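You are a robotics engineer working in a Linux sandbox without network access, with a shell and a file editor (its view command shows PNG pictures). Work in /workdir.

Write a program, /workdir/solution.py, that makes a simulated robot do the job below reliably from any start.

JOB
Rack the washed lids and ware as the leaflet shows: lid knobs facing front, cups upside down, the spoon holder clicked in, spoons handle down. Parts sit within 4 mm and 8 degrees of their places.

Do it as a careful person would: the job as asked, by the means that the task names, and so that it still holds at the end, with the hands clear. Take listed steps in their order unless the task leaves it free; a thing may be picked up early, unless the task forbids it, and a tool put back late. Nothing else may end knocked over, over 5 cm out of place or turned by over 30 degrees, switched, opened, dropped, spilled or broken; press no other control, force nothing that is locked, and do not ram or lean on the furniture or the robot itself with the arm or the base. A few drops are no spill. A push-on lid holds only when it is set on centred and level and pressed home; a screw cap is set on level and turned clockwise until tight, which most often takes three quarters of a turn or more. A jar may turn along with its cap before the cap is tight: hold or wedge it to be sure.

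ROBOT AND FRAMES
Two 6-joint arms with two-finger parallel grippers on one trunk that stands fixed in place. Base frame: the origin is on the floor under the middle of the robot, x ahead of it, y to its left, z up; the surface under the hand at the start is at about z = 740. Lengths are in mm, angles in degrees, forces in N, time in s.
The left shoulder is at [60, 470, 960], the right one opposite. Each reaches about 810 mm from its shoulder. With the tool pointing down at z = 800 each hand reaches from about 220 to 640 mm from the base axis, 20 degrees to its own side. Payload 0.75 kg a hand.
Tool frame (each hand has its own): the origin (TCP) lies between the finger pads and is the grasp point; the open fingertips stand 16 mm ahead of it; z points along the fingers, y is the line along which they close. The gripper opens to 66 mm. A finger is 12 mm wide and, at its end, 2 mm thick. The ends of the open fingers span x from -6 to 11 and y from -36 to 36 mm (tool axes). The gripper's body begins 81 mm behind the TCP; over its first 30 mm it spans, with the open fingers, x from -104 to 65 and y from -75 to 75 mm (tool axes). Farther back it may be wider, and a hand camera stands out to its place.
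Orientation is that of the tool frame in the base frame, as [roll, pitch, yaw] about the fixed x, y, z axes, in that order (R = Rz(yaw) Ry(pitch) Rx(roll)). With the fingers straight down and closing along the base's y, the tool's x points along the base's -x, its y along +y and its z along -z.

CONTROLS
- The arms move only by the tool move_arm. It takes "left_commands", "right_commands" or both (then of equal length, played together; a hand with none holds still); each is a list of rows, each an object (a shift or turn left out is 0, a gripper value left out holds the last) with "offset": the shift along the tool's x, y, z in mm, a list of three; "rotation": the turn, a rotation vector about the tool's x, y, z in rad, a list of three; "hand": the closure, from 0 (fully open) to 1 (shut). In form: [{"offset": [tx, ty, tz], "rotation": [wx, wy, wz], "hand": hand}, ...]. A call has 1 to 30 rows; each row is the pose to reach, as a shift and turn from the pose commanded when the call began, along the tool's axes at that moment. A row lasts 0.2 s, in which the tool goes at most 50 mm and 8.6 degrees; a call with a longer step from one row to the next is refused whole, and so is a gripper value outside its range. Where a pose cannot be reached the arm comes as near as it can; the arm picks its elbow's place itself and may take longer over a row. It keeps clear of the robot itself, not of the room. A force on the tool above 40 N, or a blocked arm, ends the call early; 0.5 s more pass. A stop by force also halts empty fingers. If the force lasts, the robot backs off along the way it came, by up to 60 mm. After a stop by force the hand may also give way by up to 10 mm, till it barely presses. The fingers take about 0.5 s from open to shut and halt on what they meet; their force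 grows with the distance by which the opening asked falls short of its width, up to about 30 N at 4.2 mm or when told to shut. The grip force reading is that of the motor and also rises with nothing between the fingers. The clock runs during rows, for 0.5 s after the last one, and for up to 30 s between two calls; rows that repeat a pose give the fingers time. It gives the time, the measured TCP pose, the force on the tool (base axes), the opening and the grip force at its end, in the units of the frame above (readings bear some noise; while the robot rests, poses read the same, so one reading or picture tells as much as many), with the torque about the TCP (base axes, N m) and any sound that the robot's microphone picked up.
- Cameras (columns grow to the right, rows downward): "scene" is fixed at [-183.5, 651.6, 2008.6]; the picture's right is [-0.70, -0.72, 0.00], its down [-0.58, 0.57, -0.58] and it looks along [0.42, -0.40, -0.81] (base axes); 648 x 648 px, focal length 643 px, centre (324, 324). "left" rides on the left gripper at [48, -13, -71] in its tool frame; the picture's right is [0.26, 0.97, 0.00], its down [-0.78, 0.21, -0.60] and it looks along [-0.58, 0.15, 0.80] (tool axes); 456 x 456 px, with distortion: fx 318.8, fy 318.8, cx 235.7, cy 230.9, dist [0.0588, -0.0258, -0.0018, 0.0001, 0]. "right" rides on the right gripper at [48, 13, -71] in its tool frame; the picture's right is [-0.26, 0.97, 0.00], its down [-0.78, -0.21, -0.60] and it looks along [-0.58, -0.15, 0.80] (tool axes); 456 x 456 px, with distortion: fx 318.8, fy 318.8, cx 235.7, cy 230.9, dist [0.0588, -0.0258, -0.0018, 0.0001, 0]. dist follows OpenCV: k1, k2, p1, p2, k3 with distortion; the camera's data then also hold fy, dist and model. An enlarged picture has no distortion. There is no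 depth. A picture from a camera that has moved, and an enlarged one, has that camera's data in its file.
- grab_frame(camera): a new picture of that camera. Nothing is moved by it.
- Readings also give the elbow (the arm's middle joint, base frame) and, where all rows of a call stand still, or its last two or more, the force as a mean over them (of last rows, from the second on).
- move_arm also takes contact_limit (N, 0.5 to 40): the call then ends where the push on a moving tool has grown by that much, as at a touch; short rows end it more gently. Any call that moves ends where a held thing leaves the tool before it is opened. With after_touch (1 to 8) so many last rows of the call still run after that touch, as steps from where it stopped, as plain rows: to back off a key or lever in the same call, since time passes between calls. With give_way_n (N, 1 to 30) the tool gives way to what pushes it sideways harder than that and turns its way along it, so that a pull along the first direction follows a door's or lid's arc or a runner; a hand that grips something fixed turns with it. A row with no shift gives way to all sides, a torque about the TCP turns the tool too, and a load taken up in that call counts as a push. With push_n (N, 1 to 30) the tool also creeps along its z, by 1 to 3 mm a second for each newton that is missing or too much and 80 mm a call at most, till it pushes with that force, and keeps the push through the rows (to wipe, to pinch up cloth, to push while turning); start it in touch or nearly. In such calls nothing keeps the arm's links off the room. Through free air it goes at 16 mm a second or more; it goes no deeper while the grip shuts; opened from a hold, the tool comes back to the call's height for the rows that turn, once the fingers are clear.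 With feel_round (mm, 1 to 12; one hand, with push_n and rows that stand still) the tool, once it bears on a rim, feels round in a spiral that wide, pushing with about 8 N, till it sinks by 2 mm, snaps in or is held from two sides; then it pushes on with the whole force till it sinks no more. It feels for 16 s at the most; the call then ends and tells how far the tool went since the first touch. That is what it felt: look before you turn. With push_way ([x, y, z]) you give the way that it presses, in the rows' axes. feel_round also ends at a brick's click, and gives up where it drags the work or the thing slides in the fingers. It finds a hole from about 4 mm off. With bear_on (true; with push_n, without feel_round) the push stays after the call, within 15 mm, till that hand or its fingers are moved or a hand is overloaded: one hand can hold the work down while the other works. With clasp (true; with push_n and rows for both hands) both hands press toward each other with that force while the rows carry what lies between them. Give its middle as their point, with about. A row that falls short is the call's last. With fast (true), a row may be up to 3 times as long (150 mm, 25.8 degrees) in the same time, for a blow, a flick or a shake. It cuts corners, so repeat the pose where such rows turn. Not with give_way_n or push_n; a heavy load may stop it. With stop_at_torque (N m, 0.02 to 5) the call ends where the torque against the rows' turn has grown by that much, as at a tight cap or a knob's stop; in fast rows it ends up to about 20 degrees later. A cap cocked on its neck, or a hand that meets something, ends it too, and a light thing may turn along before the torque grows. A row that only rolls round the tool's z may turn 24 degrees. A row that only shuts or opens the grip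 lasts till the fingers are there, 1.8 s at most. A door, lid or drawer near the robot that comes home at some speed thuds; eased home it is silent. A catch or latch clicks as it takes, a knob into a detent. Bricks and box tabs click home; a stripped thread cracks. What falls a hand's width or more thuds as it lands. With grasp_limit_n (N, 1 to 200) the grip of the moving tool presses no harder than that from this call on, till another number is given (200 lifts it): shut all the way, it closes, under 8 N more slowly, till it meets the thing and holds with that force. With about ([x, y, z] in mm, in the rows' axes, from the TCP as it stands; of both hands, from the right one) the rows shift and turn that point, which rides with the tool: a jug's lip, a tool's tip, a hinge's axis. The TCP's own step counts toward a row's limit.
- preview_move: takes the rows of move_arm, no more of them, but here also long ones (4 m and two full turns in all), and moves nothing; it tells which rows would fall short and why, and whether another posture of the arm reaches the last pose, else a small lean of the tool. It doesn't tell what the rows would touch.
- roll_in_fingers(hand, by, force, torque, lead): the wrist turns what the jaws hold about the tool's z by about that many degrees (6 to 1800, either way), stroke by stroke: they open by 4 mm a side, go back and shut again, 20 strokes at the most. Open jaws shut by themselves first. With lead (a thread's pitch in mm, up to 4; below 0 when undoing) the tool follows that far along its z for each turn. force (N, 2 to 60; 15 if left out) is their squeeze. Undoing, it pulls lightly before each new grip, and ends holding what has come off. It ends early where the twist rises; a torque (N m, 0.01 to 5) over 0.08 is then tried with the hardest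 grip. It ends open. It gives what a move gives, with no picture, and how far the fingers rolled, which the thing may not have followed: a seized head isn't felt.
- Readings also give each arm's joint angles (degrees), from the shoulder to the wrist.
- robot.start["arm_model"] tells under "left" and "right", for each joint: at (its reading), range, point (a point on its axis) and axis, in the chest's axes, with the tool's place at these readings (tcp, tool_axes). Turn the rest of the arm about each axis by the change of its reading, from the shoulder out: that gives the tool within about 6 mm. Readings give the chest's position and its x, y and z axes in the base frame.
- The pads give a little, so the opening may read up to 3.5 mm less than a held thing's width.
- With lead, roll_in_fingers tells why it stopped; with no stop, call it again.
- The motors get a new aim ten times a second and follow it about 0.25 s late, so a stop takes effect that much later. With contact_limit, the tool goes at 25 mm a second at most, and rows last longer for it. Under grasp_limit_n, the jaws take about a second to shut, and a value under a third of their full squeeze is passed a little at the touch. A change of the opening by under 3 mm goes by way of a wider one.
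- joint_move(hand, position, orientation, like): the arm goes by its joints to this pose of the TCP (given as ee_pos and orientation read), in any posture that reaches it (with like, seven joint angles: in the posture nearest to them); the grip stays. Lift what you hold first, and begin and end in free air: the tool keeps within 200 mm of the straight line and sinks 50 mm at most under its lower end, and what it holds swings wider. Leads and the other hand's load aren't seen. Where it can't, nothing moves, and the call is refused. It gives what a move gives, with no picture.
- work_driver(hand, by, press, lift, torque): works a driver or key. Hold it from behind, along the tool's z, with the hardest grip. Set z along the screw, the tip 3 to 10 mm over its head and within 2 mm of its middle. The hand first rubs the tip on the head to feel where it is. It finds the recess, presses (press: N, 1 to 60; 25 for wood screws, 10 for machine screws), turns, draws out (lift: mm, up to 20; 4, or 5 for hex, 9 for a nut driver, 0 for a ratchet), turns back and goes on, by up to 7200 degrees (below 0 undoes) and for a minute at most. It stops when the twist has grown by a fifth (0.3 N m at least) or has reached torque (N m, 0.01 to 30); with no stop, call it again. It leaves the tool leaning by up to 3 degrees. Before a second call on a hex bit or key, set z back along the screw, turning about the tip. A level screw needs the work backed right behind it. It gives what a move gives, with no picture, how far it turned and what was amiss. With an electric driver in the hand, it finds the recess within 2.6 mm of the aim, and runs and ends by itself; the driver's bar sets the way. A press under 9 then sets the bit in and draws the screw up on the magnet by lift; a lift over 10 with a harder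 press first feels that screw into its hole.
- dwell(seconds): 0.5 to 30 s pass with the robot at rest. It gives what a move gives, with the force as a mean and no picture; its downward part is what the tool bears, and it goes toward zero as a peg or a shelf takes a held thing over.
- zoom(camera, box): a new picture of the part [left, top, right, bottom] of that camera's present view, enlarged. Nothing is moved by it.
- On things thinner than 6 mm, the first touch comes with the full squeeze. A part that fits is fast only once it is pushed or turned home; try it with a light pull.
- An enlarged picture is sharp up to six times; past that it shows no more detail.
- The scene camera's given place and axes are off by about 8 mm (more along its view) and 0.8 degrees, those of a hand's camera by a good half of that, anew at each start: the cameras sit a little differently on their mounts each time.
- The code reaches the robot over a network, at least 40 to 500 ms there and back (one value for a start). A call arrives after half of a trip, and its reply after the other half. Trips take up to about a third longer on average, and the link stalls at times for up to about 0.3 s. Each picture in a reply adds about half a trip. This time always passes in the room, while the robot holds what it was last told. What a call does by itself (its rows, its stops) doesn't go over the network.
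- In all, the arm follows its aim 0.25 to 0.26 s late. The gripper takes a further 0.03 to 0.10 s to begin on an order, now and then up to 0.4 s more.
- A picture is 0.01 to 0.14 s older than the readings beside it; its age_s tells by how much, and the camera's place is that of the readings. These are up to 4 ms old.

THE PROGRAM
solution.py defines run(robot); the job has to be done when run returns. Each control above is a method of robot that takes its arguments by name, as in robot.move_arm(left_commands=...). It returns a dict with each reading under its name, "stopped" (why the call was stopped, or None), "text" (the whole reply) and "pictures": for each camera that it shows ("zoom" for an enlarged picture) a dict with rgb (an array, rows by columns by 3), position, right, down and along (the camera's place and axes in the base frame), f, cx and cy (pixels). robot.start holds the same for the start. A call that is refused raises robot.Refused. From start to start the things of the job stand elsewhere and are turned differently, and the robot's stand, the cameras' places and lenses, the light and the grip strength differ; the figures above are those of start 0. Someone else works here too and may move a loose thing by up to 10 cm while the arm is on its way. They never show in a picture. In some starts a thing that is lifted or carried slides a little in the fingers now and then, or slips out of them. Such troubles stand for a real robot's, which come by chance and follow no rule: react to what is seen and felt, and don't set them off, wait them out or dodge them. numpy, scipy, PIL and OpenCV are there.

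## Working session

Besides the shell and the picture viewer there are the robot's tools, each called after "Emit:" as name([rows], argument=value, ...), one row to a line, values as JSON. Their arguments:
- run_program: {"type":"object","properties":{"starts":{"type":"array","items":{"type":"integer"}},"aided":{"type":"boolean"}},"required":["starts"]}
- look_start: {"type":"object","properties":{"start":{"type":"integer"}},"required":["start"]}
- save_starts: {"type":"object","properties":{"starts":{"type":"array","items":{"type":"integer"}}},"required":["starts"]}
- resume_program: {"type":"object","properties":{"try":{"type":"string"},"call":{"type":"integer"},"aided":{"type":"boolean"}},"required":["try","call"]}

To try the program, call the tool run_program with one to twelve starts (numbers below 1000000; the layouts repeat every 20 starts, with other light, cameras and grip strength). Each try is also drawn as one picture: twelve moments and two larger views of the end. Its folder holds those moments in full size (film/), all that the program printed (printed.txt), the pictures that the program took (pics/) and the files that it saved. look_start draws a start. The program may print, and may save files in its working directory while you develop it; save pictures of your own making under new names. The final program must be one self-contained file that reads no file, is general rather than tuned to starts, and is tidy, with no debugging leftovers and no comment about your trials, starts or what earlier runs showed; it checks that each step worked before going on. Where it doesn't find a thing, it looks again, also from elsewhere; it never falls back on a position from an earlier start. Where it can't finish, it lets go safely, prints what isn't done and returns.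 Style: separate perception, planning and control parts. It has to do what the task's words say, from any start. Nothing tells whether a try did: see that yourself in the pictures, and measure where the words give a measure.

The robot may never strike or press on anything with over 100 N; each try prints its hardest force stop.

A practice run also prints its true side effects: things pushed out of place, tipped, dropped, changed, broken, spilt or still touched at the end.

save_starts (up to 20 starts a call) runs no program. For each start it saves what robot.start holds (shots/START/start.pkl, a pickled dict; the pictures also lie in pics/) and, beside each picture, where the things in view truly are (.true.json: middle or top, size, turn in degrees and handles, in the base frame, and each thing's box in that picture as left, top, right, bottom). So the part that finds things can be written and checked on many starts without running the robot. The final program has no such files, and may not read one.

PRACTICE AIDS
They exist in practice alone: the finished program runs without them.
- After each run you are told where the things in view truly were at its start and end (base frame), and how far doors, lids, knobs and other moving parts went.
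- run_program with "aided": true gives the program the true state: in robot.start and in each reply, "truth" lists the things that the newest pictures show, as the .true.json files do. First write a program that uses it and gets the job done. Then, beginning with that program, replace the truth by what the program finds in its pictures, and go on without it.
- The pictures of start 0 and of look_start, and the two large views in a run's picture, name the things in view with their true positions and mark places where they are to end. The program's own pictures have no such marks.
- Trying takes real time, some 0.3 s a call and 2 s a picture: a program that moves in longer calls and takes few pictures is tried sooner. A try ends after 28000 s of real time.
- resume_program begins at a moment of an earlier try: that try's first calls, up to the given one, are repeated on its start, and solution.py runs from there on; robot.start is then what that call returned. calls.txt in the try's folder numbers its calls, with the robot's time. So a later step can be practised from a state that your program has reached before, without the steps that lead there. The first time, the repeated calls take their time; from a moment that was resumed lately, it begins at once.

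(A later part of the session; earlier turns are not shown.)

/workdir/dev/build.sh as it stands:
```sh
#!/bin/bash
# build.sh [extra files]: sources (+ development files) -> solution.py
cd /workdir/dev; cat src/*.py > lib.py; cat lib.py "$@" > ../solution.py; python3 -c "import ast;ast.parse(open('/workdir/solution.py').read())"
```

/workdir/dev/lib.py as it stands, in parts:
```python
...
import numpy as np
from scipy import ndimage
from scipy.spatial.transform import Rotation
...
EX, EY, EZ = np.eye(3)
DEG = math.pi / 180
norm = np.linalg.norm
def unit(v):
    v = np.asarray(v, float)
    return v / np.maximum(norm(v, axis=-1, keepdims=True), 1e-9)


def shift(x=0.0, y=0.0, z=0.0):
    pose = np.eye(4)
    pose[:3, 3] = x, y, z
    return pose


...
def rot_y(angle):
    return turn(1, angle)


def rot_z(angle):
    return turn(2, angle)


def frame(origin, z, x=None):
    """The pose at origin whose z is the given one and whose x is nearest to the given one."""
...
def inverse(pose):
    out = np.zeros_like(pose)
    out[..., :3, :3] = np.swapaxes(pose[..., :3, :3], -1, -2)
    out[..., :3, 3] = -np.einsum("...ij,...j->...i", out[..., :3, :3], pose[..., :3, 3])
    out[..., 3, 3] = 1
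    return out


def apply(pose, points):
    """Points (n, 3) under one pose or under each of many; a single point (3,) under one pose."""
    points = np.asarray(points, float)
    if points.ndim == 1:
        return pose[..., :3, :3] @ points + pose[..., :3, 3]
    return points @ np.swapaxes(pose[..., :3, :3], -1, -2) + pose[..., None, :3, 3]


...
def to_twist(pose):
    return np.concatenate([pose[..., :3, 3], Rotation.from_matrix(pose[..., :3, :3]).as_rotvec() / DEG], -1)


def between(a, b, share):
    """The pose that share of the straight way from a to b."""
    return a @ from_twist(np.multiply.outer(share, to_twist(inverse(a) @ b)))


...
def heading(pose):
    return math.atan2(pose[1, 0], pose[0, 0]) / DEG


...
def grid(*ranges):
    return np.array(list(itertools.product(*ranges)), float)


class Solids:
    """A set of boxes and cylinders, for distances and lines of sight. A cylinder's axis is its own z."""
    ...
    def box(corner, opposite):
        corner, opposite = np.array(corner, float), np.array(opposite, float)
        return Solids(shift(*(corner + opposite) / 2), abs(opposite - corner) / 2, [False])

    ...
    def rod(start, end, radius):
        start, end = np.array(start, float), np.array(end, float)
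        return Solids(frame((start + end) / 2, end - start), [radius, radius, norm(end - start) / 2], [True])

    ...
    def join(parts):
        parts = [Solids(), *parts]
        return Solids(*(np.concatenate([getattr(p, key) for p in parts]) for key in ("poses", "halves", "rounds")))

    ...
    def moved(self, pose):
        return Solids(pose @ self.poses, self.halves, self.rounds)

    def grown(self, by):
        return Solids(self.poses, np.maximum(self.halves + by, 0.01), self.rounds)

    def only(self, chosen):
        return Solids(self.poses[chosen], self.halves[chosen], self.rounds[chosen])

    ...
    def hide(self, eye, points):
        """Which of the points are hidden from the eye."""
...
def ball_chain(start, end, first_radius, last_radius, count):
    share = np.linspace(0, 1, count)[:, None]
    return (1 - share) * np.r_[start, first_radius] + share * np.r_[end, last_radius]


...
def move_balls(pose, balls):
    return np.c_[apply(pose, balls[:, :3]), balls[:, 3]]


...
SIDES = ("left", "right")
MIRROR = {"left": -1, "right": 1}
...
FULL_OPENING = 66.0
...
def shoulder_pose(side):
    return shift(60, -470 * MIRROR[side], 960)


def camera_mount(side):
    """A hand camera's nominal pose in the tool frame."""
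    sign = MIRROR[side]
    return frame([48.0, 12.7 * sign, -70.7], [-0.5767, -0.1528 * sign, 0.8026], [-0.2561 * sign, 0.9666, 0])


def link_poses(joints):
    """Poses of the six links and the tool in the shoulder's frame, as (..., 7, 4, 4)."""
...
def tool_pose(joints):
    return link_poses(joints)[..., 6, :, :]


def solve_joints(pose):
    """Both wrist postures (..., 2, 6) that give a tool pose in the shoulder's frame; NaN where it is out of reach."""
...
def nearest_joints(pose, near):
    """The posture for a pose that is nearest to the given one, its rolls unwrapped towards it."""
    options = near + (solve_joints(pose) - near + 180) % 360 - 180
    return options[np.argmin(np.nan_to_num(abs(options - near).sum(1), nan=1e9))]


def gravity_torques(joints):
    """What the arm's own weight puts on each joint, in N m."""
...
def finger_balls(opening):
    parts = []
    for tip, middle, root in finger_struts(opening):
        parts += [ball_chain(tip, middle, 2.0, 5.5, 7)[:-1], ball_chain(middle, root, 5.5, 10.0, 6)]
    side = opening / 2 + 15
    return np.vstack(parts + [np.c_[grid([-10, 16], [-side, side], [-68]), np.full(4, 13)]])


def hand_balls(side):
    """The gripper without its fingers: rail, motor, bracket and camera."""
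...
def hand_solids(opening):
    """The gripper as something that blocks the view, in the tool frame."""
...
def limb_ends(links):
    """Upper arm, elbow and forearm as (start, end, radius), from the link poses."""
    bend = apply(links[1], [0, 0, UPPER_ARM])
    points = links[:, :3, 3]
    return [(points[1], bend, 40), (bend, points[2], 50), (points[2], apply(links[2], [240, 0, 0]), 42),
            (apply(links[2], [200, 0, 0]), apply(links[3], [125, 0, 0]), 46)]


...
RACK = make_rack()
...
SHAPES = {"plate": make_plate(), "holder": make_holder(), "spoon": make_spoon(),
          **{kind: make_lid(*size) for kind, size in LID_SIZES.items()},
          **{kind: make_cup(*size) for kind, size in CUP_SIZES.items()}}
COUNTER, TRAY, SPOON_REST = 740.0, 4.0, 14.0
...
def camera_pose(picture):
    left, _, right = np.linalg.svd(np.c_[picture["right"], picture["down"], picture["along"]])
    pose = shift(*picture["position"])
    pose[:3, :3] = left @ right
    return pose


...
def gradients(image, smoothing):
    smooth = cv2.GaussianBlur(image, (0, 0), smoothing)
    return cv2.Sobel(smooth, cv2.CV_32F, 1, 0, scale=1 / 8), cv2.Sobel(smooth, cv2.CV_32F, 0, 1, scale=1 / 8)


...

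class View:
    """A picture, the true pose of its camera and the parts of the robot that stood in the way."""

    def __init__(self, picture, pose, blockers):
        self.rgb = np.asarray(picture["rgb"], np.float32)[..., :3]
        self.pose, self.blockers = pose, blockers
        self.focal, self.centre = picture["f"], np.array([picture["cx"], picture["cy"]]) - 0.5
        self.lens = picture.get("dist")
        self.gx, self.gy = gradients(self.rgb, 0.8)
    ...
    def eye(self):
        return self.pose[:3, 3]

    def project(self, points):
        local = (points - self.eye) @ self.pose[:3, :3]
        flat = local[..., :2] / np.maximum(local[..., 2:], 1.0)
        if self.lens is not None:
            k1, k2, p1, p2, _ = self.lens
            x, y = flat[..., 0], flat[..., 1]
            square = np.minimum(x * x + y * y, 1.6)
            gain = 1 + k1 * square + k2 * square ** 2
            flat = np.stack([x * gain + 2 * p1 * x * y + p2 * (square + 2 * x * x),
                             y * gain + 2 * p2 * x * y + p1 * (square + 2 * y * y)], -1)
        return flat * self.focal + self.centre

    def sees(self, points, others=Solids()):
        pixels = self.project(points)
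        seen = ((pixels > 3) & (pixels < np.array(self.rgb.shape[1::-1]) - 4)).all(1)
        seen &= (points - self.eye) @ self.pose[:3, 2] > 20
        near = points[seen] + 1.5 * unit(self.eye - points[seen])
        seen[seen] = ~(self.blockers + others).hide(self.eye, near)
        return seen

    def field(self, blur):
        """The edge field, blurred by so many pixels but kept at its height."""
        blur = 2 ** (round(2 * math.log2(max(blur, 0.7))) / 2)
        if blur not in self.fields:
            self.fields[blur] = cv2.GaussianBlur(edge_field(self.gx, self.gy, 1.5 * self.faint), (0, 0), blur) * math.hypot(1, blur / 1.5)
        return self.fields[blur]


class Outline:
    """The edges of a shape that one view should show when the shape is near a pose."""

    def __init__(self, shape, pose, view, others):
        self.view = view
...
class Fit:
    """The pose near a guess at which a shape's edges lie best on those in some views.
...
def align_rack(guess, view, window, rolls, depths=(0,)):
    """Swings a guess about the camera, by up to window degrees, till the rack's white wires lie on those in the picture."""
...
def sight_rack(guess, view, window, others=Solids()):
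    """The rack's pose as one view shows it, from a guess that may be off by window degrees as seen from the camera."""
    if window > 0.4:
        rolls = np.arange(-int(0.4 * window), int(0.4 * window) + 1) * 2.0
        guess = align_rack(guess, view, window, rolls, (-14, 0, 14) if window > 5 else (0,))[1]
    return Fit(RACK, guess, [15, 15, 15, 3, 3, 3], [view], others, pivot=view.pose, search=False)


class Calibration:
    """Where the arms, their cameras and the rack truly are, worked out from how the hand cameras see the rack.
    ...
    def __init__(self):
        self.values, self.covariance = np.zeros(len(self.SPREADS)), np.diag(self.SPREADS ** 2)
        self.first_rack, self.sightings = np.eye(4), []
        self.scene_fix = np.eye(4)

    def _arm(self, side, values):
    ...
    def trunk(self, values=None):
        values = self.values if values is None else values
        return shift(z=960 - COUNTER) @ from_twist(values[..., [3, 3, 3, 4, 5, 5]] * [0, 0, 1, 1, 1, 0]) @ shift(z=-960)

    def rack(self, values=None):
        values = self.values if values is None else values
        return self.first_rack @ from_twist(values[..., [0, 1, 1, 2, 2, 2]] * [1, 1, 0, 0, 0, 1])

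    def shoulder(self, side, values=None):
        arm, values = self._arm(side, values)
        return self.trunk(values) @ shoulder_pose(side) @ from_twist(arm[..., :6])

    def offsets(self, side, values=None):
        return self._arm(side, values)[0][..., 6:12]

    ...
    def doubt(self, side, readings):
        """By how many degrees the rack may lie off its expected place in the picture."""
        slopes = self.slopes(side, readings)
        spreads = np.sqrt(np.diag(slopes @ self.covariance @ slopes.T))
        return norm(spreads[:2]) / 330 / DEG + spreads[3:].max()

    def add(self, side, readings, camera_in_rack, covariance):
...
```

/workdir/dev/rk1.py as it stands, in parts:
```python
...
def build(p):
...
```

```bash
cd /workdir/dev/src
python3 - <<'E'
s=open('40_perception.py').read()
a=s.index("class View:"); b=s.index("    def project(self")
s=s[:a]+'''class Camera:
    """The lens that took a picture, a true pose for it, and the parts of the robot that stand in its way."""

    def __init__(self, picture, pose, blockers=Solids()):
        self.pose, self.eye, self.blockers = pose, pose[:3, 3], blockers
        self.focal, self.centre = picture["f"], np.array([picture["cx"], picture["cy"]]) - 0.5
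        self.lens, self.size = picture.get("dist"), np.array(np.shape(picture["rgb"])[1::-1])

'''+s[b:]
s=s.replace("(pixels < np.array(self.rgb.shape[1::-1]) - 4)","(pixels < self.size - 4)")
s=s.replace('''        return seen

    def field(self, blur):''','''        return seen


class View(Camera):
    """A picture with its camera."""

    def __init__(self, picture, pose, blockers):
        super().__init__(picture, pose, blockers)
        self.rgb = np.asarray(picture["rgb"], np.float32)[..., :3]
        self.gx, self.gy = gradients(self.rgb, 0.8)
        self.faint = 1.0 + 2.5 * np.percentile(norm(np.dstack([self.gx, self.gy])[::3, ::3], axis=2), 30)
        self.fields = {}

    def field(self, blur):''')
s=s.replace("        self.scene_fix = np.eye(4)\n","")
open('40_perception.py','w').write(s)
E
cat > 50_planning.py <<'E'


# ======================================================================================================================
# Planning
# ======================================================================================================================

ROBOT_TABLE = Solids.box([-260, -620, 50], [178, 620, 96])
COUNTER_TOP = Solids.box([-500, -1500, -100], [1500, 1500, 0])
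TRAY_RIMS = Solids.box([-500, -1500, -100], [1500, 1500, 15])
UNSEEN_THINGS = Solids.box([-500, -1500, -100], [1500, 1500, 110])
BEHIND_RACK = Solids.box([0, -225, 0], [20, 225, 310]).moved(shift(168) @ rot_y(23)) + Solids.box([345, -1500, 0], [500, 1500, 900]) \
    + Solids.box([-500, -1200, 0], [500, -980, 900])
CLOTHS = Solids.box([-180, 600, 0], [300, 900, 60])
JOINT_LEVERS = np.array([10.0, 10.0, 7.0, 3.5, 4.0, 2.5])  # about how far a degree moves the hand
PLAN_LOW, PLAN_HIGH = np.array([-120.0, -70, 22, -160, 12, -165]), np.array([120.0, 64, 150, 160, 114, 165])


class Thing:
    """A piece of ware: where it was last seen, which arm holds it, and the place in the rack that it has been put in."""

    def __init__(self, kind, pose):
        self.kind, self.shape, self.pose = kind, SHAPES[kind], pose
        self.held = False
        self.place = None


class Room:
    """What is known to stand round the robot."""

    def __init__(self):
        self.rack, self.things, self.surveyed = None, [], False

    def ware(self, without=()):
        return Solids.join(t.shape.solids.moved(t.pose) for t in self.things if not t.held and t not in without)

    def fixtures(self):
        if self.rack is None:
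            return ROBOT_TABLE + BEHIND_RACK.moved(shift(440)).only([True, True, False])
        return ROBOT_TABLE + (RACK.solids + BEHIND_RACK).moved(self.rack)

    def near_work(self, without=()):
        """What a hand must miss when it reaches down to a thing."""
        return self.fixtures() + self.ware(without) + COUNTER_TOP.moved(shift(z=TRAY - 2))

    def on_the_way(self, without=()):
        """What a hand must miss on its way from one place to the next."""
        if not self.surveyed:
            return self.fixtures() + UNSEEN_THINGS
        return self.fixtures() + self.ware(without) + TRAY_RIMS + CLOTHS.moved(self.rack)


class Body:
    """An arm's bulk in the world, with its fingers at one opening and perhaps a load: a shape and its pose in the tool frame."""

    def __init__(self, side, shoulder, opening, load=None):
        self.side, self.shoulder, self.opening, self.load = side, shoulder, opening, load
        loads = [move_balls(load[1], load[0].balls)] if load else []
        self.front = np.vstack([finger_balls(opening)] + loads)
        self.hand = hand_balls(side) + [0, 0, 0, 3]

    def holding(self, opening, load=None):
        return Body(self.side, self.shoulder, opening, load)

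    def tool(self, joints):
        return self.shoulder @ tool_pose(joints)

    def solve(self, tools, slack=0.0):
        """The joints for tool poses; NaN where they are out of range."""
        joints = solve_joints(inverse(self.shoulder) @ tools)[..., 0, :]
        return np.where(((joints > PLAN_LOW - slack) & (joints < PLAN_HIGH + slack)).all(-1, keepdims=True), joints, np.nan)

    def line(self, start, end, step=8.0):
        """The joints along the straight way between two tool poses."""
        twist = to_twist(inverse(start) @ end)
        count = math.ceil(max(norm(twist[:3]), 3 * norm(twist[3:]), 1e-3) / step)
        return self.solve(between(start, end, np.linspace(0, 1, count + 1)), slack=8.0)

    def limbs(self, links):
        base = self.shoulder[:3, 3]
        return [(base - 130 * EZ, base + 30 * EZ, 70)] + limb_ends(links)

    def solids(self, joints, with_load=True):
        links = self.shoulder @ link_poses(joints)
        parts = [Solids.rod(*limb) for limb in self.limbs(links)] + [hand_solids(self.opening).moved(links[6])]
        return Solids.join(parts + ([self.load[0].solids.moved(links[6] @ self.load[1])] if self.load and with_load else []))

    def gap(self, joints, obstacles):
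        """The least distance from the obstacles and from the arm itself."""
        links = self.shoulder @ link_poses(joints)
        limbs = self.limbs(links)
        front, hand = move_balls(links[6], self.front), move_balls(links[6], self.hand)
        arm = np.vstack([ball_chain(a, b, r + 4, r + 4, 2 + int(norm(b - a) / 45)) for a, b, r in limbs[2:]])
        own = Solids.join(Solids.rod(*limb) for limb in limbs[:4])
        return min(obstacles.gap(front, 40), obstacles.gap(hand, 40), obstacles.gap(arm, 40),
                   own.gap(np.vstack([front, hand[self.hand[:, 2] > -140]]), 40) + 6)

    def least_gap(self, path, obstacles, enough=-np.inf):
        """The least gap along a path; the search ends at once when it falls to enough."""
        least = -np.inf if np.isnan(path).any() else np.inf
        for joints in path:
            if least <= enough:
                break
            least = min(least, self.gap(joints, obstacles))
        return least

    def free(self, start, end, obstacles, margin):
        length, done = travel_length(start, end), 0.0
        while done < length:
            gap = self.gap(start + (end - start) * done / length, obstacles)
            if gap < margin:
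                return False
            done += max(gap - margin / 2, 5.0)
        return True


def travel_length(start, end):
    return norm((end - start) * JOINT_LEVERS, axis=-1)


def strain(joints):
    """How near a posture comes to the ends of the joints' ranges: 0 when well inside, NaN when outside."""
    room = np.minimum(joints - PLAN_LOW, PLAN_HIGH - joints)
    return (np.maximum(1 - room / 18, 0) ** 2).sum(-1)


def plan_path(body, start, goal, obstacles, margin=16.0):
    """Postures from start to goal whose straight joins keep clear of the obstacles, or None."""
    ends = [min(margin, body.gap(joints, obstacles) - 1.5) for joints in (start, goal)]
    if min(ends) >= margin and body.free(start, goal, obstacles, margin):
        return [start, goal]
    random = np.random.default_rng(0)
    nodes = [start, goal]
    for joints, height, back in itertools.product((start, goal, (start + goal) / 2), (25, 70, 140), (0, 60)):
        nodes.append(body.solve(shift(z=height) @ body.tool(joints) @ shift(z=-back)))
    for spread in (0, 12, 25, 40):
        around = between_joints(start, goal, random.uniform(size=30 if spread else 0)) + [0, -spread / 2, 0, 0, 0, 0]
        nodes += list(np.clip(around + random.normal(size=around.shape) * spread, PLAN_LOW, PLAN_HIGH))
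        nodes = nodes[:2] + [n for n in nodes[2:] if not np.isnan(n).any() and body.gap(n, obstacles) > margin]
        lengths = travel_length(np.array(nodes)[:, None], np.array(nodes)) + 60
        lengths[0, 1] *= 1 if min(ends) >= margin else 4
        checked = set()
        for _ in range(150):
            before = csgraph.dijkstra(lengths, indices=1, return_predecessors=True)[1]
            if before[0] < 0:
                break
            route = [0]
            while route[-1] != 1:
                route.append(before[route[-1]])
            for i, j in set(zip(route, route[1:])) - checked:
                if not body.free(nodes[i], nodes[j], obstacles, min([margin] + [ends[k] for k in (i, j) if k < 2])):
                    lengths[i, j] = lengths[j, i] = np.inf
                    break
                checked.add((i, j))
            else:
                return [nodes[i] for i in route]
    return None


def between_joints(start, end, shares):
    return start + np.multiply.outer(shares, end - start)


def viewpoints(body, target, distances, elevations, rolls=(0,)):
    """Postures in which the hand's camera sees a point between the open fingers, and where the camera then is."""
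    mount = camera_mount(body.side)
    sight = frame(mount[:3, 3], [-0.48, -0.13 * MIRROR[body.side], 0.87], EX)
    azimuth, elevation, roll, distance = grid(range(-180, 180, 15), elevations, rolls, distances).T
    eyes = shift(*target) @ rot_z(azimuth) @ rot_y(90 + elevation) @ rot_z(roll)
    eyes[:, :3, 3] -= distance[:, None] * eyes[:, :3, 2]
    joints = body.solve(eyes @ inverse(sight))
    reached = ~np.isnan(joints[:, 0])
    return joints[reached], eyes[reached, :3, 3]


def rest_postures(side):
    """Postures with the hand drawn in and high up."""
    return np.array([[waist * MIRROR[side], lean, 112, 0, 92, 0] for waist in (0, -25, 25, -50, -75) for lean in (-38, -52)], float)


def telling_postures(calibration, side, postures, now):
    """The postures in the order of how much a sight of the rack from them would tell, less a little for the way there."""
    noise = np.array([0.6] * 3 + [0.1] * 3)
    slopes = np.array([calibration.slopes(side, joints - calibration.offsets(side)) for joints in postures]) / noise[:, None]
    gains = np.linalg.slogdet(np.eye(6) + slopes @ calibration.covariance @ np.swapaxes(slopes, 1, 2))[1]
    return np.argsort(travel_length(now, postures) / 2500 - gains / gains.max() * 2)
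E
sed -i 's/^from scipy import ndimage$/from scipy import ndimage\nfrom scipy.sparse import csgraph/' 10_geometry.py
cat > 60_control.py <<'E'


# ======================================================================================================================
# Control
# ======================================================================================================================

class Setback(Exception):
    """A step did not work."""


def joint_readings(reply, side):
    angles, sign = reply[side + "_joint angles"], MIRROR[side]
    return np.array([sign * angles[0], angles[1], angles[3], sign * angles[4], angles[5], sign * angles[6]], float)


class Arm:
    """Moves one arm in the world frame. Its joints are soft and have friction, so their aims lead the angles wanted."""

    def __init__(self, robot, side, calibration):
        self.robot, self.side, self.calibration = robot, side, calibration
        self.thing = self.grip = None  # what it holds, and that thing's pose in the tool frame
        self.aim, self.push, self.trim = None, np.zeros(6), np.zeros(6)
        self.read(robot.start)

    def read(self, reply):
        self.reply = reply
        self.readings, self.width = joint_readings(reply, self.side), reply[self.side + "_width"]

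    @property
    def joints(self):
        return self.readings + self.calibration.offsets(self.side)

    @property
    def body(self):
        load = (self.thing.shape, self.grip) if self.thing else None
        return Body(self.side, self.calibration.shoulder(self.side), self.width, load)

    @property
    def tool(self):
        return self.calibration.shoulder(self.side) @ tool_pose(self.joints)

    def lead(self, joints, push):
        """The aims at which the joints come to these angles when pushed in these directions."""
        torques = gravity_torques(joints)
        sag = torques * [0, 0.15, 0.13, 0.2, 0.1, 0] + [0, 0.11, 0, 0, 0, 0]
        friction = np.array([0.1, 0.2 + 0.08 * abs(torques[1]), 0.38, 0.15, 0.12, 0.1])
        return joints - self.calibration.offsets(self.side) - sag + push * friction + self.trim

    def take_command(self):
        """Gives the arm an aim where it stands, so that later rows have a known pose to count from."""
        self.push, self.trim = np.zeros(6), np.zeros(6)
        aim = self.lead(self.joints, self.push)
        pose, sign = shoulder_pose(self.side) @ tool_pose(aim), MIRROR[self.side]
        self.read(self.robot.joint_move(
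            hand=self.side, position=pose[:3, 3].tolist(), orientation=(Rotation.from_matrix(pose[:3, :3]).as_euler("xyz") / DEG).tolist(),
            like=[float(a) for a in (sign * aim[0], aim[1], 0, aim[2], sign * aim[3], aim[4], sign * aim[5])]))
        self.aim = aim

    def play(self, aims):
        """Sends joint aims, one for each row."""
        for first in range(0, len(aims), 30):
            part = aims[first:first + 30]
            twists = to_twist(inverse(tool_pose(self.aim)) @ tool_pose(part))
            rows = [{"offset": t[:3].tolist(), "rotation": (t[3:] * DEG).tolist()} for t in twists]
            self.read(self.robot.move_arm(**{self.side + "_commands": rows}))
            self.aim = part[-1]
            if self.reply["stopped"] or "out of reach" in self.reply["text"]:
                self.aim = None
                raise Setback(f"the {self.side} arm was stopped: {self.reply['stopped'] or 'out of reach'}")

    def follow(self, path):
        """Passes through postures, one for each row."""
        if np.isnan(path).any():
            raise Setback(f"the {self.side} arm cannot reach that far")
        if self.aim is None:
            self.take_command()
        aims, last = [], self.joints
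        for joints in path:
            moving = abs(joints - last) * JOINT_LEVERS > 0.45
            self.push, last = np.where(moving, np.sign(joints - last), self.push), np.where(moving, joints, last)
            aims.append(self.lead(joints, self.push))
        self.play(np.array(aims))

    def travel(self, corners, step=None):
        """Goes through postures in straight joins, easing off at each. A row is at most step millimetres long."""
        step = step or (24.0 if self.thing else 38.0)
        path = []
        for start, end in zip(corners, corners[1:]):
            tools = tool_pose(between_joints(start, end, np.linspace(0, 1, 13)))
            twists = to_twist(inverse(tools[:-1]) @ tools[1:])
            count = math.ceil(12 * max(norm(twists[:, :3], axis=1).max(), 5.5 * norm(twists[:, 3:], axis=1).max(), 0.1) / step)
            speeds = np.r_[0.25, 0.6, np.ones(max(count - 1, 0)), 0.6, 0.25]
            path += list(between_joints(start, end, np.cumsum(speeds) / speeds.sum()))
        self.trim = self.trim / 2
        self.follow(np.array(path))

    def slide(self, tool, step=8.0):
        """Takes the tool along a straight line."""
        self.follow(self.body.line(self.tool, tool, step)[1:])

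    def miss(self, tool, points):
        """How far points that ride with the tool are from where they would be at this tool pose."""
        return apply(self.tool, points) - apply(tool, points)

    def settle(self, tool, tolerance=1.0, points=np.zeros((1, 3)), weights=(1, 1, 1), tries=6):
        """Corrects the aim till the points are within the tolerance, and tells whether they are."""
        goal = self.body.solve(tool, slack=10.0)
        for _ in range(tries):
            if norm(self.miss(tool, points) * weights, axis=1).max() < tolerance:
                return True
            errors = goal - self.joints
            self.trim = np.clip(self.trim + np.where(errors * self.push > 0, 0.85, 0.5) * np.nan_to_num(errors), -1.0, 1.0)
            self.follow(goal[None])
        return norm(self.miss(tool, points) * weights, axis=1).max() < tolerance

    def set_opening(self, opening, **options):
        hand = float(np.clip(1 - opening / FULL_OPENING, 0, 1))
        self.read(self.robot.move_arm(**{self.side + "_commands": [{"hand": hand}]}, **options))


class Cameras:
    """Takes pictures and gives them their true poses."""

    def __init__(self, robot, calibration, arms):
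        self.robot, self.calibration, self.arms = robot, calibration, arms
        self.lenses = robot.start["pictures"]
        self.scene_pose = calibration.trunk() @ camera_pose(self.lenses["scene"])

    def blockers(self, name, without=None):
        """The robot as it stands, but for one held thing."""
        return Solids.join([ROBOT_TABLE] + [arm.body.solids(arm.joints, arm.thing is not without) for arm in self.arms.values()])

    def camera(self, name, without=None):
        pose = self.scene_pose if name == "scene" else self.calibration.camera(name, self.arms[name].readings)
        return Camera(self.lenses[name], pose, self.blockers(name, without))

    def take(self, name, points=None, border=0.0, without=None):
        """A view from a camera, enlarged to some points with a border of so many millimetres if they are given."""
        camera = self.camera(name, without)
        half = np.inf
        if points is not None:
            pixels = np.clip(camera.project(points), 0, camera.size)
            half = max(np.ptp(pixels, axis=0).max() / 2 + border * camera.focal / norm(points.mean(0) - camera.eye), camera.size[0] / 11)
        if half < 0.42 * camera.size[0]:
            middle = np.clip((pixels.min(0) + pixels.max(0)) / 2, half + 1, camera.size - half - 1).astype(int)
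            picture = self.robot.zoom(camera=name, box=[int(v) for v in np.r_[middle - int(half), middle + int(half)]])["pictures"]["zoom"]
        else:
            picture = self.robot.grab_frame(camera=name)["pictures"][name]
        if name == "scene":
            return View(picture, self.scene_pose, camera.blockers)
        arm = self.arms[name]
        arm.readings = nearest_joints(inverse(shoulder_pose(name)) @ camera_pose(picture) @ inverse(camera_mount(name)), arm.readings)
        return View(picture, self.calibration.camera(name, arm.readings), camera.blockers)
E
cat > 70_job.py <<'E'


# ======================================================================================================================
# The job
# ======================================================================================================================

RACK_POINTS = grid([-110, 0, 125], [-150, -50, 50, 150], [35])
SIDE_AREAS = {"left": (-230, 330, 180, 700), "right": (-290, 300, -720, -180)}  # x from, x to, y from, y to in the rack's frame


def other(side):
    return SIDES[1 - SIDES.index(side)]


class Cell:
    """The robot in its room: moves that keep clear of things, and looks at them."""

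    def __init__(self, robot):
        self.calibration, self.room = Calibration(), Room()
        self.arms = {side: Arm(robot, side, self.calibration) for side in SIDES}
        self.cameras = Cameras(robot, self.calibration, self.arms)

    def obstacles(self, side):
        partner = self.arms[other(side)]
        return self.room.on_the_way() + partner.body.solids(partner.joints).grown(8)

    def go(self, side, joints, margin=16.0):
        arm = self.arms[side]
        if travel_length(arm.joints, joints) > 10:
            corners = plan_path(arm.body, arm.joints, joints, self.obstacles(side), margin)
            if corners is None:
                raise Setback(f"the {side} arm finds no free way")
            arm.travel(corners)

    def rest(self, side, points):
        """Draws an arm back to where it hides least of some points from the scene camera."""
        arm, postures = self.arms[side], rest_postures(side)
        hidden = [arm.body.solids(joints).grown(15).hide(self.cameras.scene_pose[:3, 3], points).mean() for joints in postures]
        self.go(side, postures[np.argmin(hidden + travel_length(arm.joints, postures) / 20000)])

    def find_rack(self):
        """Gives the rack a first rough place, from the scene camera or else from a hand."""
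        region = grid(range(300, 700, 60), range(-400, 300, 60), [30])
        for side in SIDES:
            self.rest(side, region)
        for name in ("scene",) + SIDES:
            if name != "scene":
                postures, _ = viewpoints(self.arms[name].body, region.mean(0), [480], [60, 75])
                self.go(name, postures[np.nanargmin(strain(postures))], 40.0)
            view = self.cameras.take(name, region if name == "scene" else None, 40)
            guesses = [shift(x, y) for x, y in grid([430, 550], [-260, -130, 0, 130])]
            found = [align_rack(guess, view, 110 / norm(guess[:3, 3] - view.eye) / DEG, range(-9, 10, 3)) for guess in guesses]
            pose = max(found, key=lambda pair: pair[0])[1]
            way = pose[:3, 3] - view.eye
            pose = shift(*(view.eye - way * view.eye[2] / way[2])) @ rot_z(heading(pose))
            fit = sight_rack(pose, view, 1.5 if name == "scene" else 8.0)
            if fit.support > 0.55 and fit.seen > 0.3:
                self.calibration.first_rack = self.room.rack = pose
                return
            if name != "scene":
                self.rest(name, region)
        raise Setback("the rack was not found")

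    def calibrate(self, side):
        """Looks at the rack from many sides till the arm's errors are known."""
        arm, calibration = self.arms[side], self.calibration
        postures, _ = viewpoints(arm.body, apply(self.room.rack, [10, 20, 30]), [290, 370], [32, 48, 64, 80], [-100, -50, 0, 50, 100])
        postures = postures[strain(postures) < 0.5]
        postures = postures[np.random.default_rng(0).permutation(len(postures))[:160]]
        sightings = 0
        for _ in range(16):
            margin = 38.0 if sightings < 2 else 20.0
            obstacles = self.obstacles(side)
            for index in telling_postures(calibration, side, postures, arm.joints):
                camera = Camera(self.cameras.lenses[side], arm.body.tool(postures[index]) @ camera_mount(side),
                                ROBOT_TABLE + hand_solids(arm.width).moved(arm.body.tool(postures[index])))
                if camera.sees(apply(self.room.rack, RACK_POINTS)).mean() > 0.65 and arm.body.gap(postures[index], obstacles) > margin:
                    break
            else:
                break
            self.go(side, postures[index], margin)
            postures = np.delete(postures, index, 0)
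            view = self.cameras.take(side)
            fit = sight_rack(self.room.rack, view, np.clip(2.5 * calibration.doubt(side, arm.readings), 1.0, 15.0))
            if fit.support > 0.58:
                calibration.add(side, arm.readings, inverse(fit.pose) @ view.pose, fit.covariance)
                self.room.rack = calibration.rack()
                sightings += 1
            if sightings >= 9:
                return
        if sightings < 5:
            raise Setback(f"the {side} hand does not see the rack well enough")

    def calibrate_scene_camera(self):
        view = self.cameras.take("scene", apply(self.room.rack, RACK_POINTS), 40)
        fit = sight_rack(self.room.rack, view, 3.0)
        self.cameras.scene_trusted = fit.support > 0.55 and fit.seen > 0.3
        if self.cameras.scene_trusted:
            self.cameras.scene_pose = self.room.rack @ inverse(fit.pose) @ view.pose

    def overlook(self, side, points, distances, count, avoid=()):
        """Views of some points from an arm's camera, each from as new a direction as can be."""
        arm, target, views = self.arms[side], points.mean(0), []
        postures, eyes = viewpoints(arm.body, target, distances, [42, 54, 66, 78], [-35, 0, 35])
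        ways, earlier = unit(eyes - target), [unit(view.eye - target) for view in avoid]
        for _ in range(count):
            likeness = np.max([ways @ way for way in earlier], 0) if earlier else 0.0
            costs = strain(postures) + travel_length(arm.joints, postures) / 4000 + 2.5 * np.maximum(likeness, 0.8) - 0.8 * ways[:, 2]
            obstacles = self.obstacles(side)
            index = next((i for i in np.argsort(costs) if arm.body.gap(postures[i], obstacles) > 22), None)
            if index is None:
                break
            self.go(side, postures[index])
            views.append(self.cameras.take(side))
            earlier.append(ways[index])
        return views

    def survey_views(self, side):
        x0, x1, y0, y1 = SIDE_AREAS[side]
        points = apply(self.room.rack, grid(np.linspace(x0, x1, 5), np.linspace(y0, y1, 5), [30]))
        self.rest(side, points)
        views = [self.cameras.take("scene", points, 10)] if self.cameras.scene_trusted else []
        for part in (points[:15], points[10:]):
            views += self.overlook(side, part, [340, 400], 2)
        return views
E
cd ..; cat > dbg.py <<'E'

import pickle, time, traceback
np.set_printoptions(precision=2,suppress=True,linewidth=220)
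LOG=[]; TRUTH={}
def slim(view):
    return dict(pic=dict(rgb=view.rgb.astype(np.uint8),f=view.focal,cx=view.centre[0]+.5,cy=view.centre[1]+.5,dist=view.lens),pose=view.pose,blockers=(view.blockers.poses,view.blockers.halves,view.blockers.rounds))
VIEWS=[]
def vid(view):
    if not hasattr(view,'id'): view.id=len(VIEWS); VIEWS.append(slim(view))
    return view.id
_take=Cameras.take
def take(self,name,*a,**k):
    v=_take(self,name,*a,**k); vid(v); VIEWS[-1]['name']=name; return v
Cameras.take=take
_fit=Fit.__init__
def fit_init(self,shape,guess,spread,views,others=Solids(),pivot=None,search=True):
    _fit(self,shape,guess,spread,views,others,pivot,search)
    kind=[k for k,s in SHAPES.items() if s is shape]; kind=kind[0] if kind else 'rack'
    LOG.append(dict(kind=kind,guess=guess,spread=spread,views=[vid(v) for v in views],others=(others.poses,others.halves,others.rounds),pivot=pivot,search=search,pose=self.pose,support=self.support,seen=self.seen))
    if not QUIET[0]: print('  fit#%d'%(len(LOG)-1),kind,'v',LOG[-1]['views'],'sup %.2f'%self.support,np.array(self.supports),'seen %.1f'%self.seen,'tw',self.twist,'sd',np.sqrt(np.diag(self.covariance)))
QUIET=[False]
Fit.__init__=fit_init
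def dump(**k): pickle.dump(dict(views=VIEWS,fits=LOG,**k),open('log.pkl','wb'))
E
cat > e2.py <<'E'

def run(robot):
    cell=Cell(robot); S={}
    try:
        QUIET[0]=True
        cell.find_rack(); print('rack',cell.room.rack[:3,3],heading(cell.room.rack),LOG[-1]['support'],len(LOG))
        for side in SIDES:
            cell.calibrate(side); cell.rest(side,apply(cell.room.rack,RACK_POINTS))
        C=cell.calibration
        print('sup',np.array([l['support'] for l in LOG])); print('mis',np.array(C.misfits)); print('rack',cell.room.rack[:3,3],heading(cell.room.rack),C.values[3:6]); print('sd',np.sqrt(np.diag(C.covariance))[[18,19,20,36,37,38]])
        cell.calibrate_scene_camera(); print('scene',LOG[-1]['support'],LOG[-1]['seen'])
        for side in SIDES:
            S[side]=[vid(v) for v in cell.survey_views(side)]; cell.rest(side,apply(cell.room.rack,RACK_POINTS))
        print('cpu',time.process_time())
    except Exception: traceback.print_exc()
    dump(S=S,rack=cell.room.rack,cal=(C.values,C.first_rack))
E
./build.sh dbg.py e2.py
```

```text
(no output)
```

Emit:
run_program(starts=[0], aided=true)

```text
start 0: the program ran to its end; ended at 219 s after 72 calls; force stops 0; side effects: none; picture: runs/009_start0/film.png
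truly, at the start (base frame, mm): draining rack middle [464.0, 62.0, 786.0], turned -89.0 degrees; side plate middle [603.0, -280.0, 752.0], turned -91.0 degrees; large pot lid middle [578.0, 380.0, 771.0], turned -89.0 degrees; medium pot lid middle [390.0, 367.0, 770.0], turned -89.0 degrees; small pot lid middle [377.0, 534.0, 769.0], turned -89.0 degrees; tea tumbler middle [751.0, 474.0, 782.0], turned -30.0 degrees; tea tumbler middle [551.0, 563.0, 786.0], turned -89.0 degrees; tea tumbler middle [482.0, 506.0, 786.0], turned -89.0 degrees; chutney bowl middle [434.0, -424.0, 761.0], turned -33.0 degrees; chutney bowl middle [442.0, -543.0, 757.0], turned 129.0 degrees; dessert spoon middle [367.0, -262.0, 754.0], turned -91.0 degrees; dessert spoon middle [410.0, -263.0, 754.0], turned -91.0 degrees; dessert spoon middle [453.0, -264.0, 754.0], turned -91.0 degrees; dessert spoon middle [496.0, -265.0, 754.0], turned -91.0 degrees; spoon holder middle [603.0, -446.0, 777.0], turned -1.0 degrees; orange tray middle [515.0, -344.0, 747.0], turned -91.0 degrees
truly, at the end (base frame, mm): draining rack middle [464.0, 62.0, 786.0], turned -89.0 degrees; side plate middle [603.0, -280.0, 752.0], turned -91.0 degrees; large pot lid middle [578.0, 380.0, 771.0], turned -89.0 degrees; medium pot lid middle [390.0, 367.0, 770.0], turned -89.0 degrees; small pot lid middle [377.0, 534.0, 769.0], turned -89.0 degrees; tea tumbler middle [751.0, 474.0, 782.0], turned -30.0 degrees; tea tumbler middle [551.0, 563.0, 786.0], turned -89.0 degrees; tea tumbler middle [482.0, 506.0, 786.0], turned -89.0 degrees; chutney bowl middle [434.0, -424.0, 761.0], turned -33.0 degrees; chutney bowl middle [442.0, -543.0, 757.0], turned 129.0 degrees; dessert spoon middle [367.0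, -262.0, 754.0], turned -91.0 degrees; dessert spoon middle [410.0, -263.0, 754.0], turned -91.0 degrees; dessert spoon middle [453.0, -264.0, 754.0], turned -91.0 degrees; dessert spoon middle [496.0, -265.0, 754.0], turned -91.0 degrees; spoon holder middle [603.0, -446.0, 777.0], turned -1.0 degrees; blue glass cloth middle [381.0, 727.0, 760.0], its own corners [[422.0, 665.0, 753.0], [351.0, 703.0, 741.0], [343.0, 768.0, 741.0], [437.0, 740.0, 757.0]], 21% lying open
rack [471.73  55.7    0.  ] 1.4691735865188165 0.8535714285714285 1
sup [0.85 0.82 0.84 0.8  0.84 0.8  0.81 0.83 0.83 0.82 0.79 0.82 0.78 0.79 0.79 0.77 0.76 0.84 0.76]
mis [0.92 1.3  1.3  2.94 1.96 2.18 1.19 1.41 1.34 1.1  1.3  1.13 0.78 0.66 0.66 1.28 0.76 1.46]
rack [457.99  65.48   0.  ] 1.2124191595960314 [0.67 0.   0.21]
sd [0.18 0.2  0.36 0.18 0.21 0.37]
scene 0.8973214285714286 1.0
cpu 11.346567012
```

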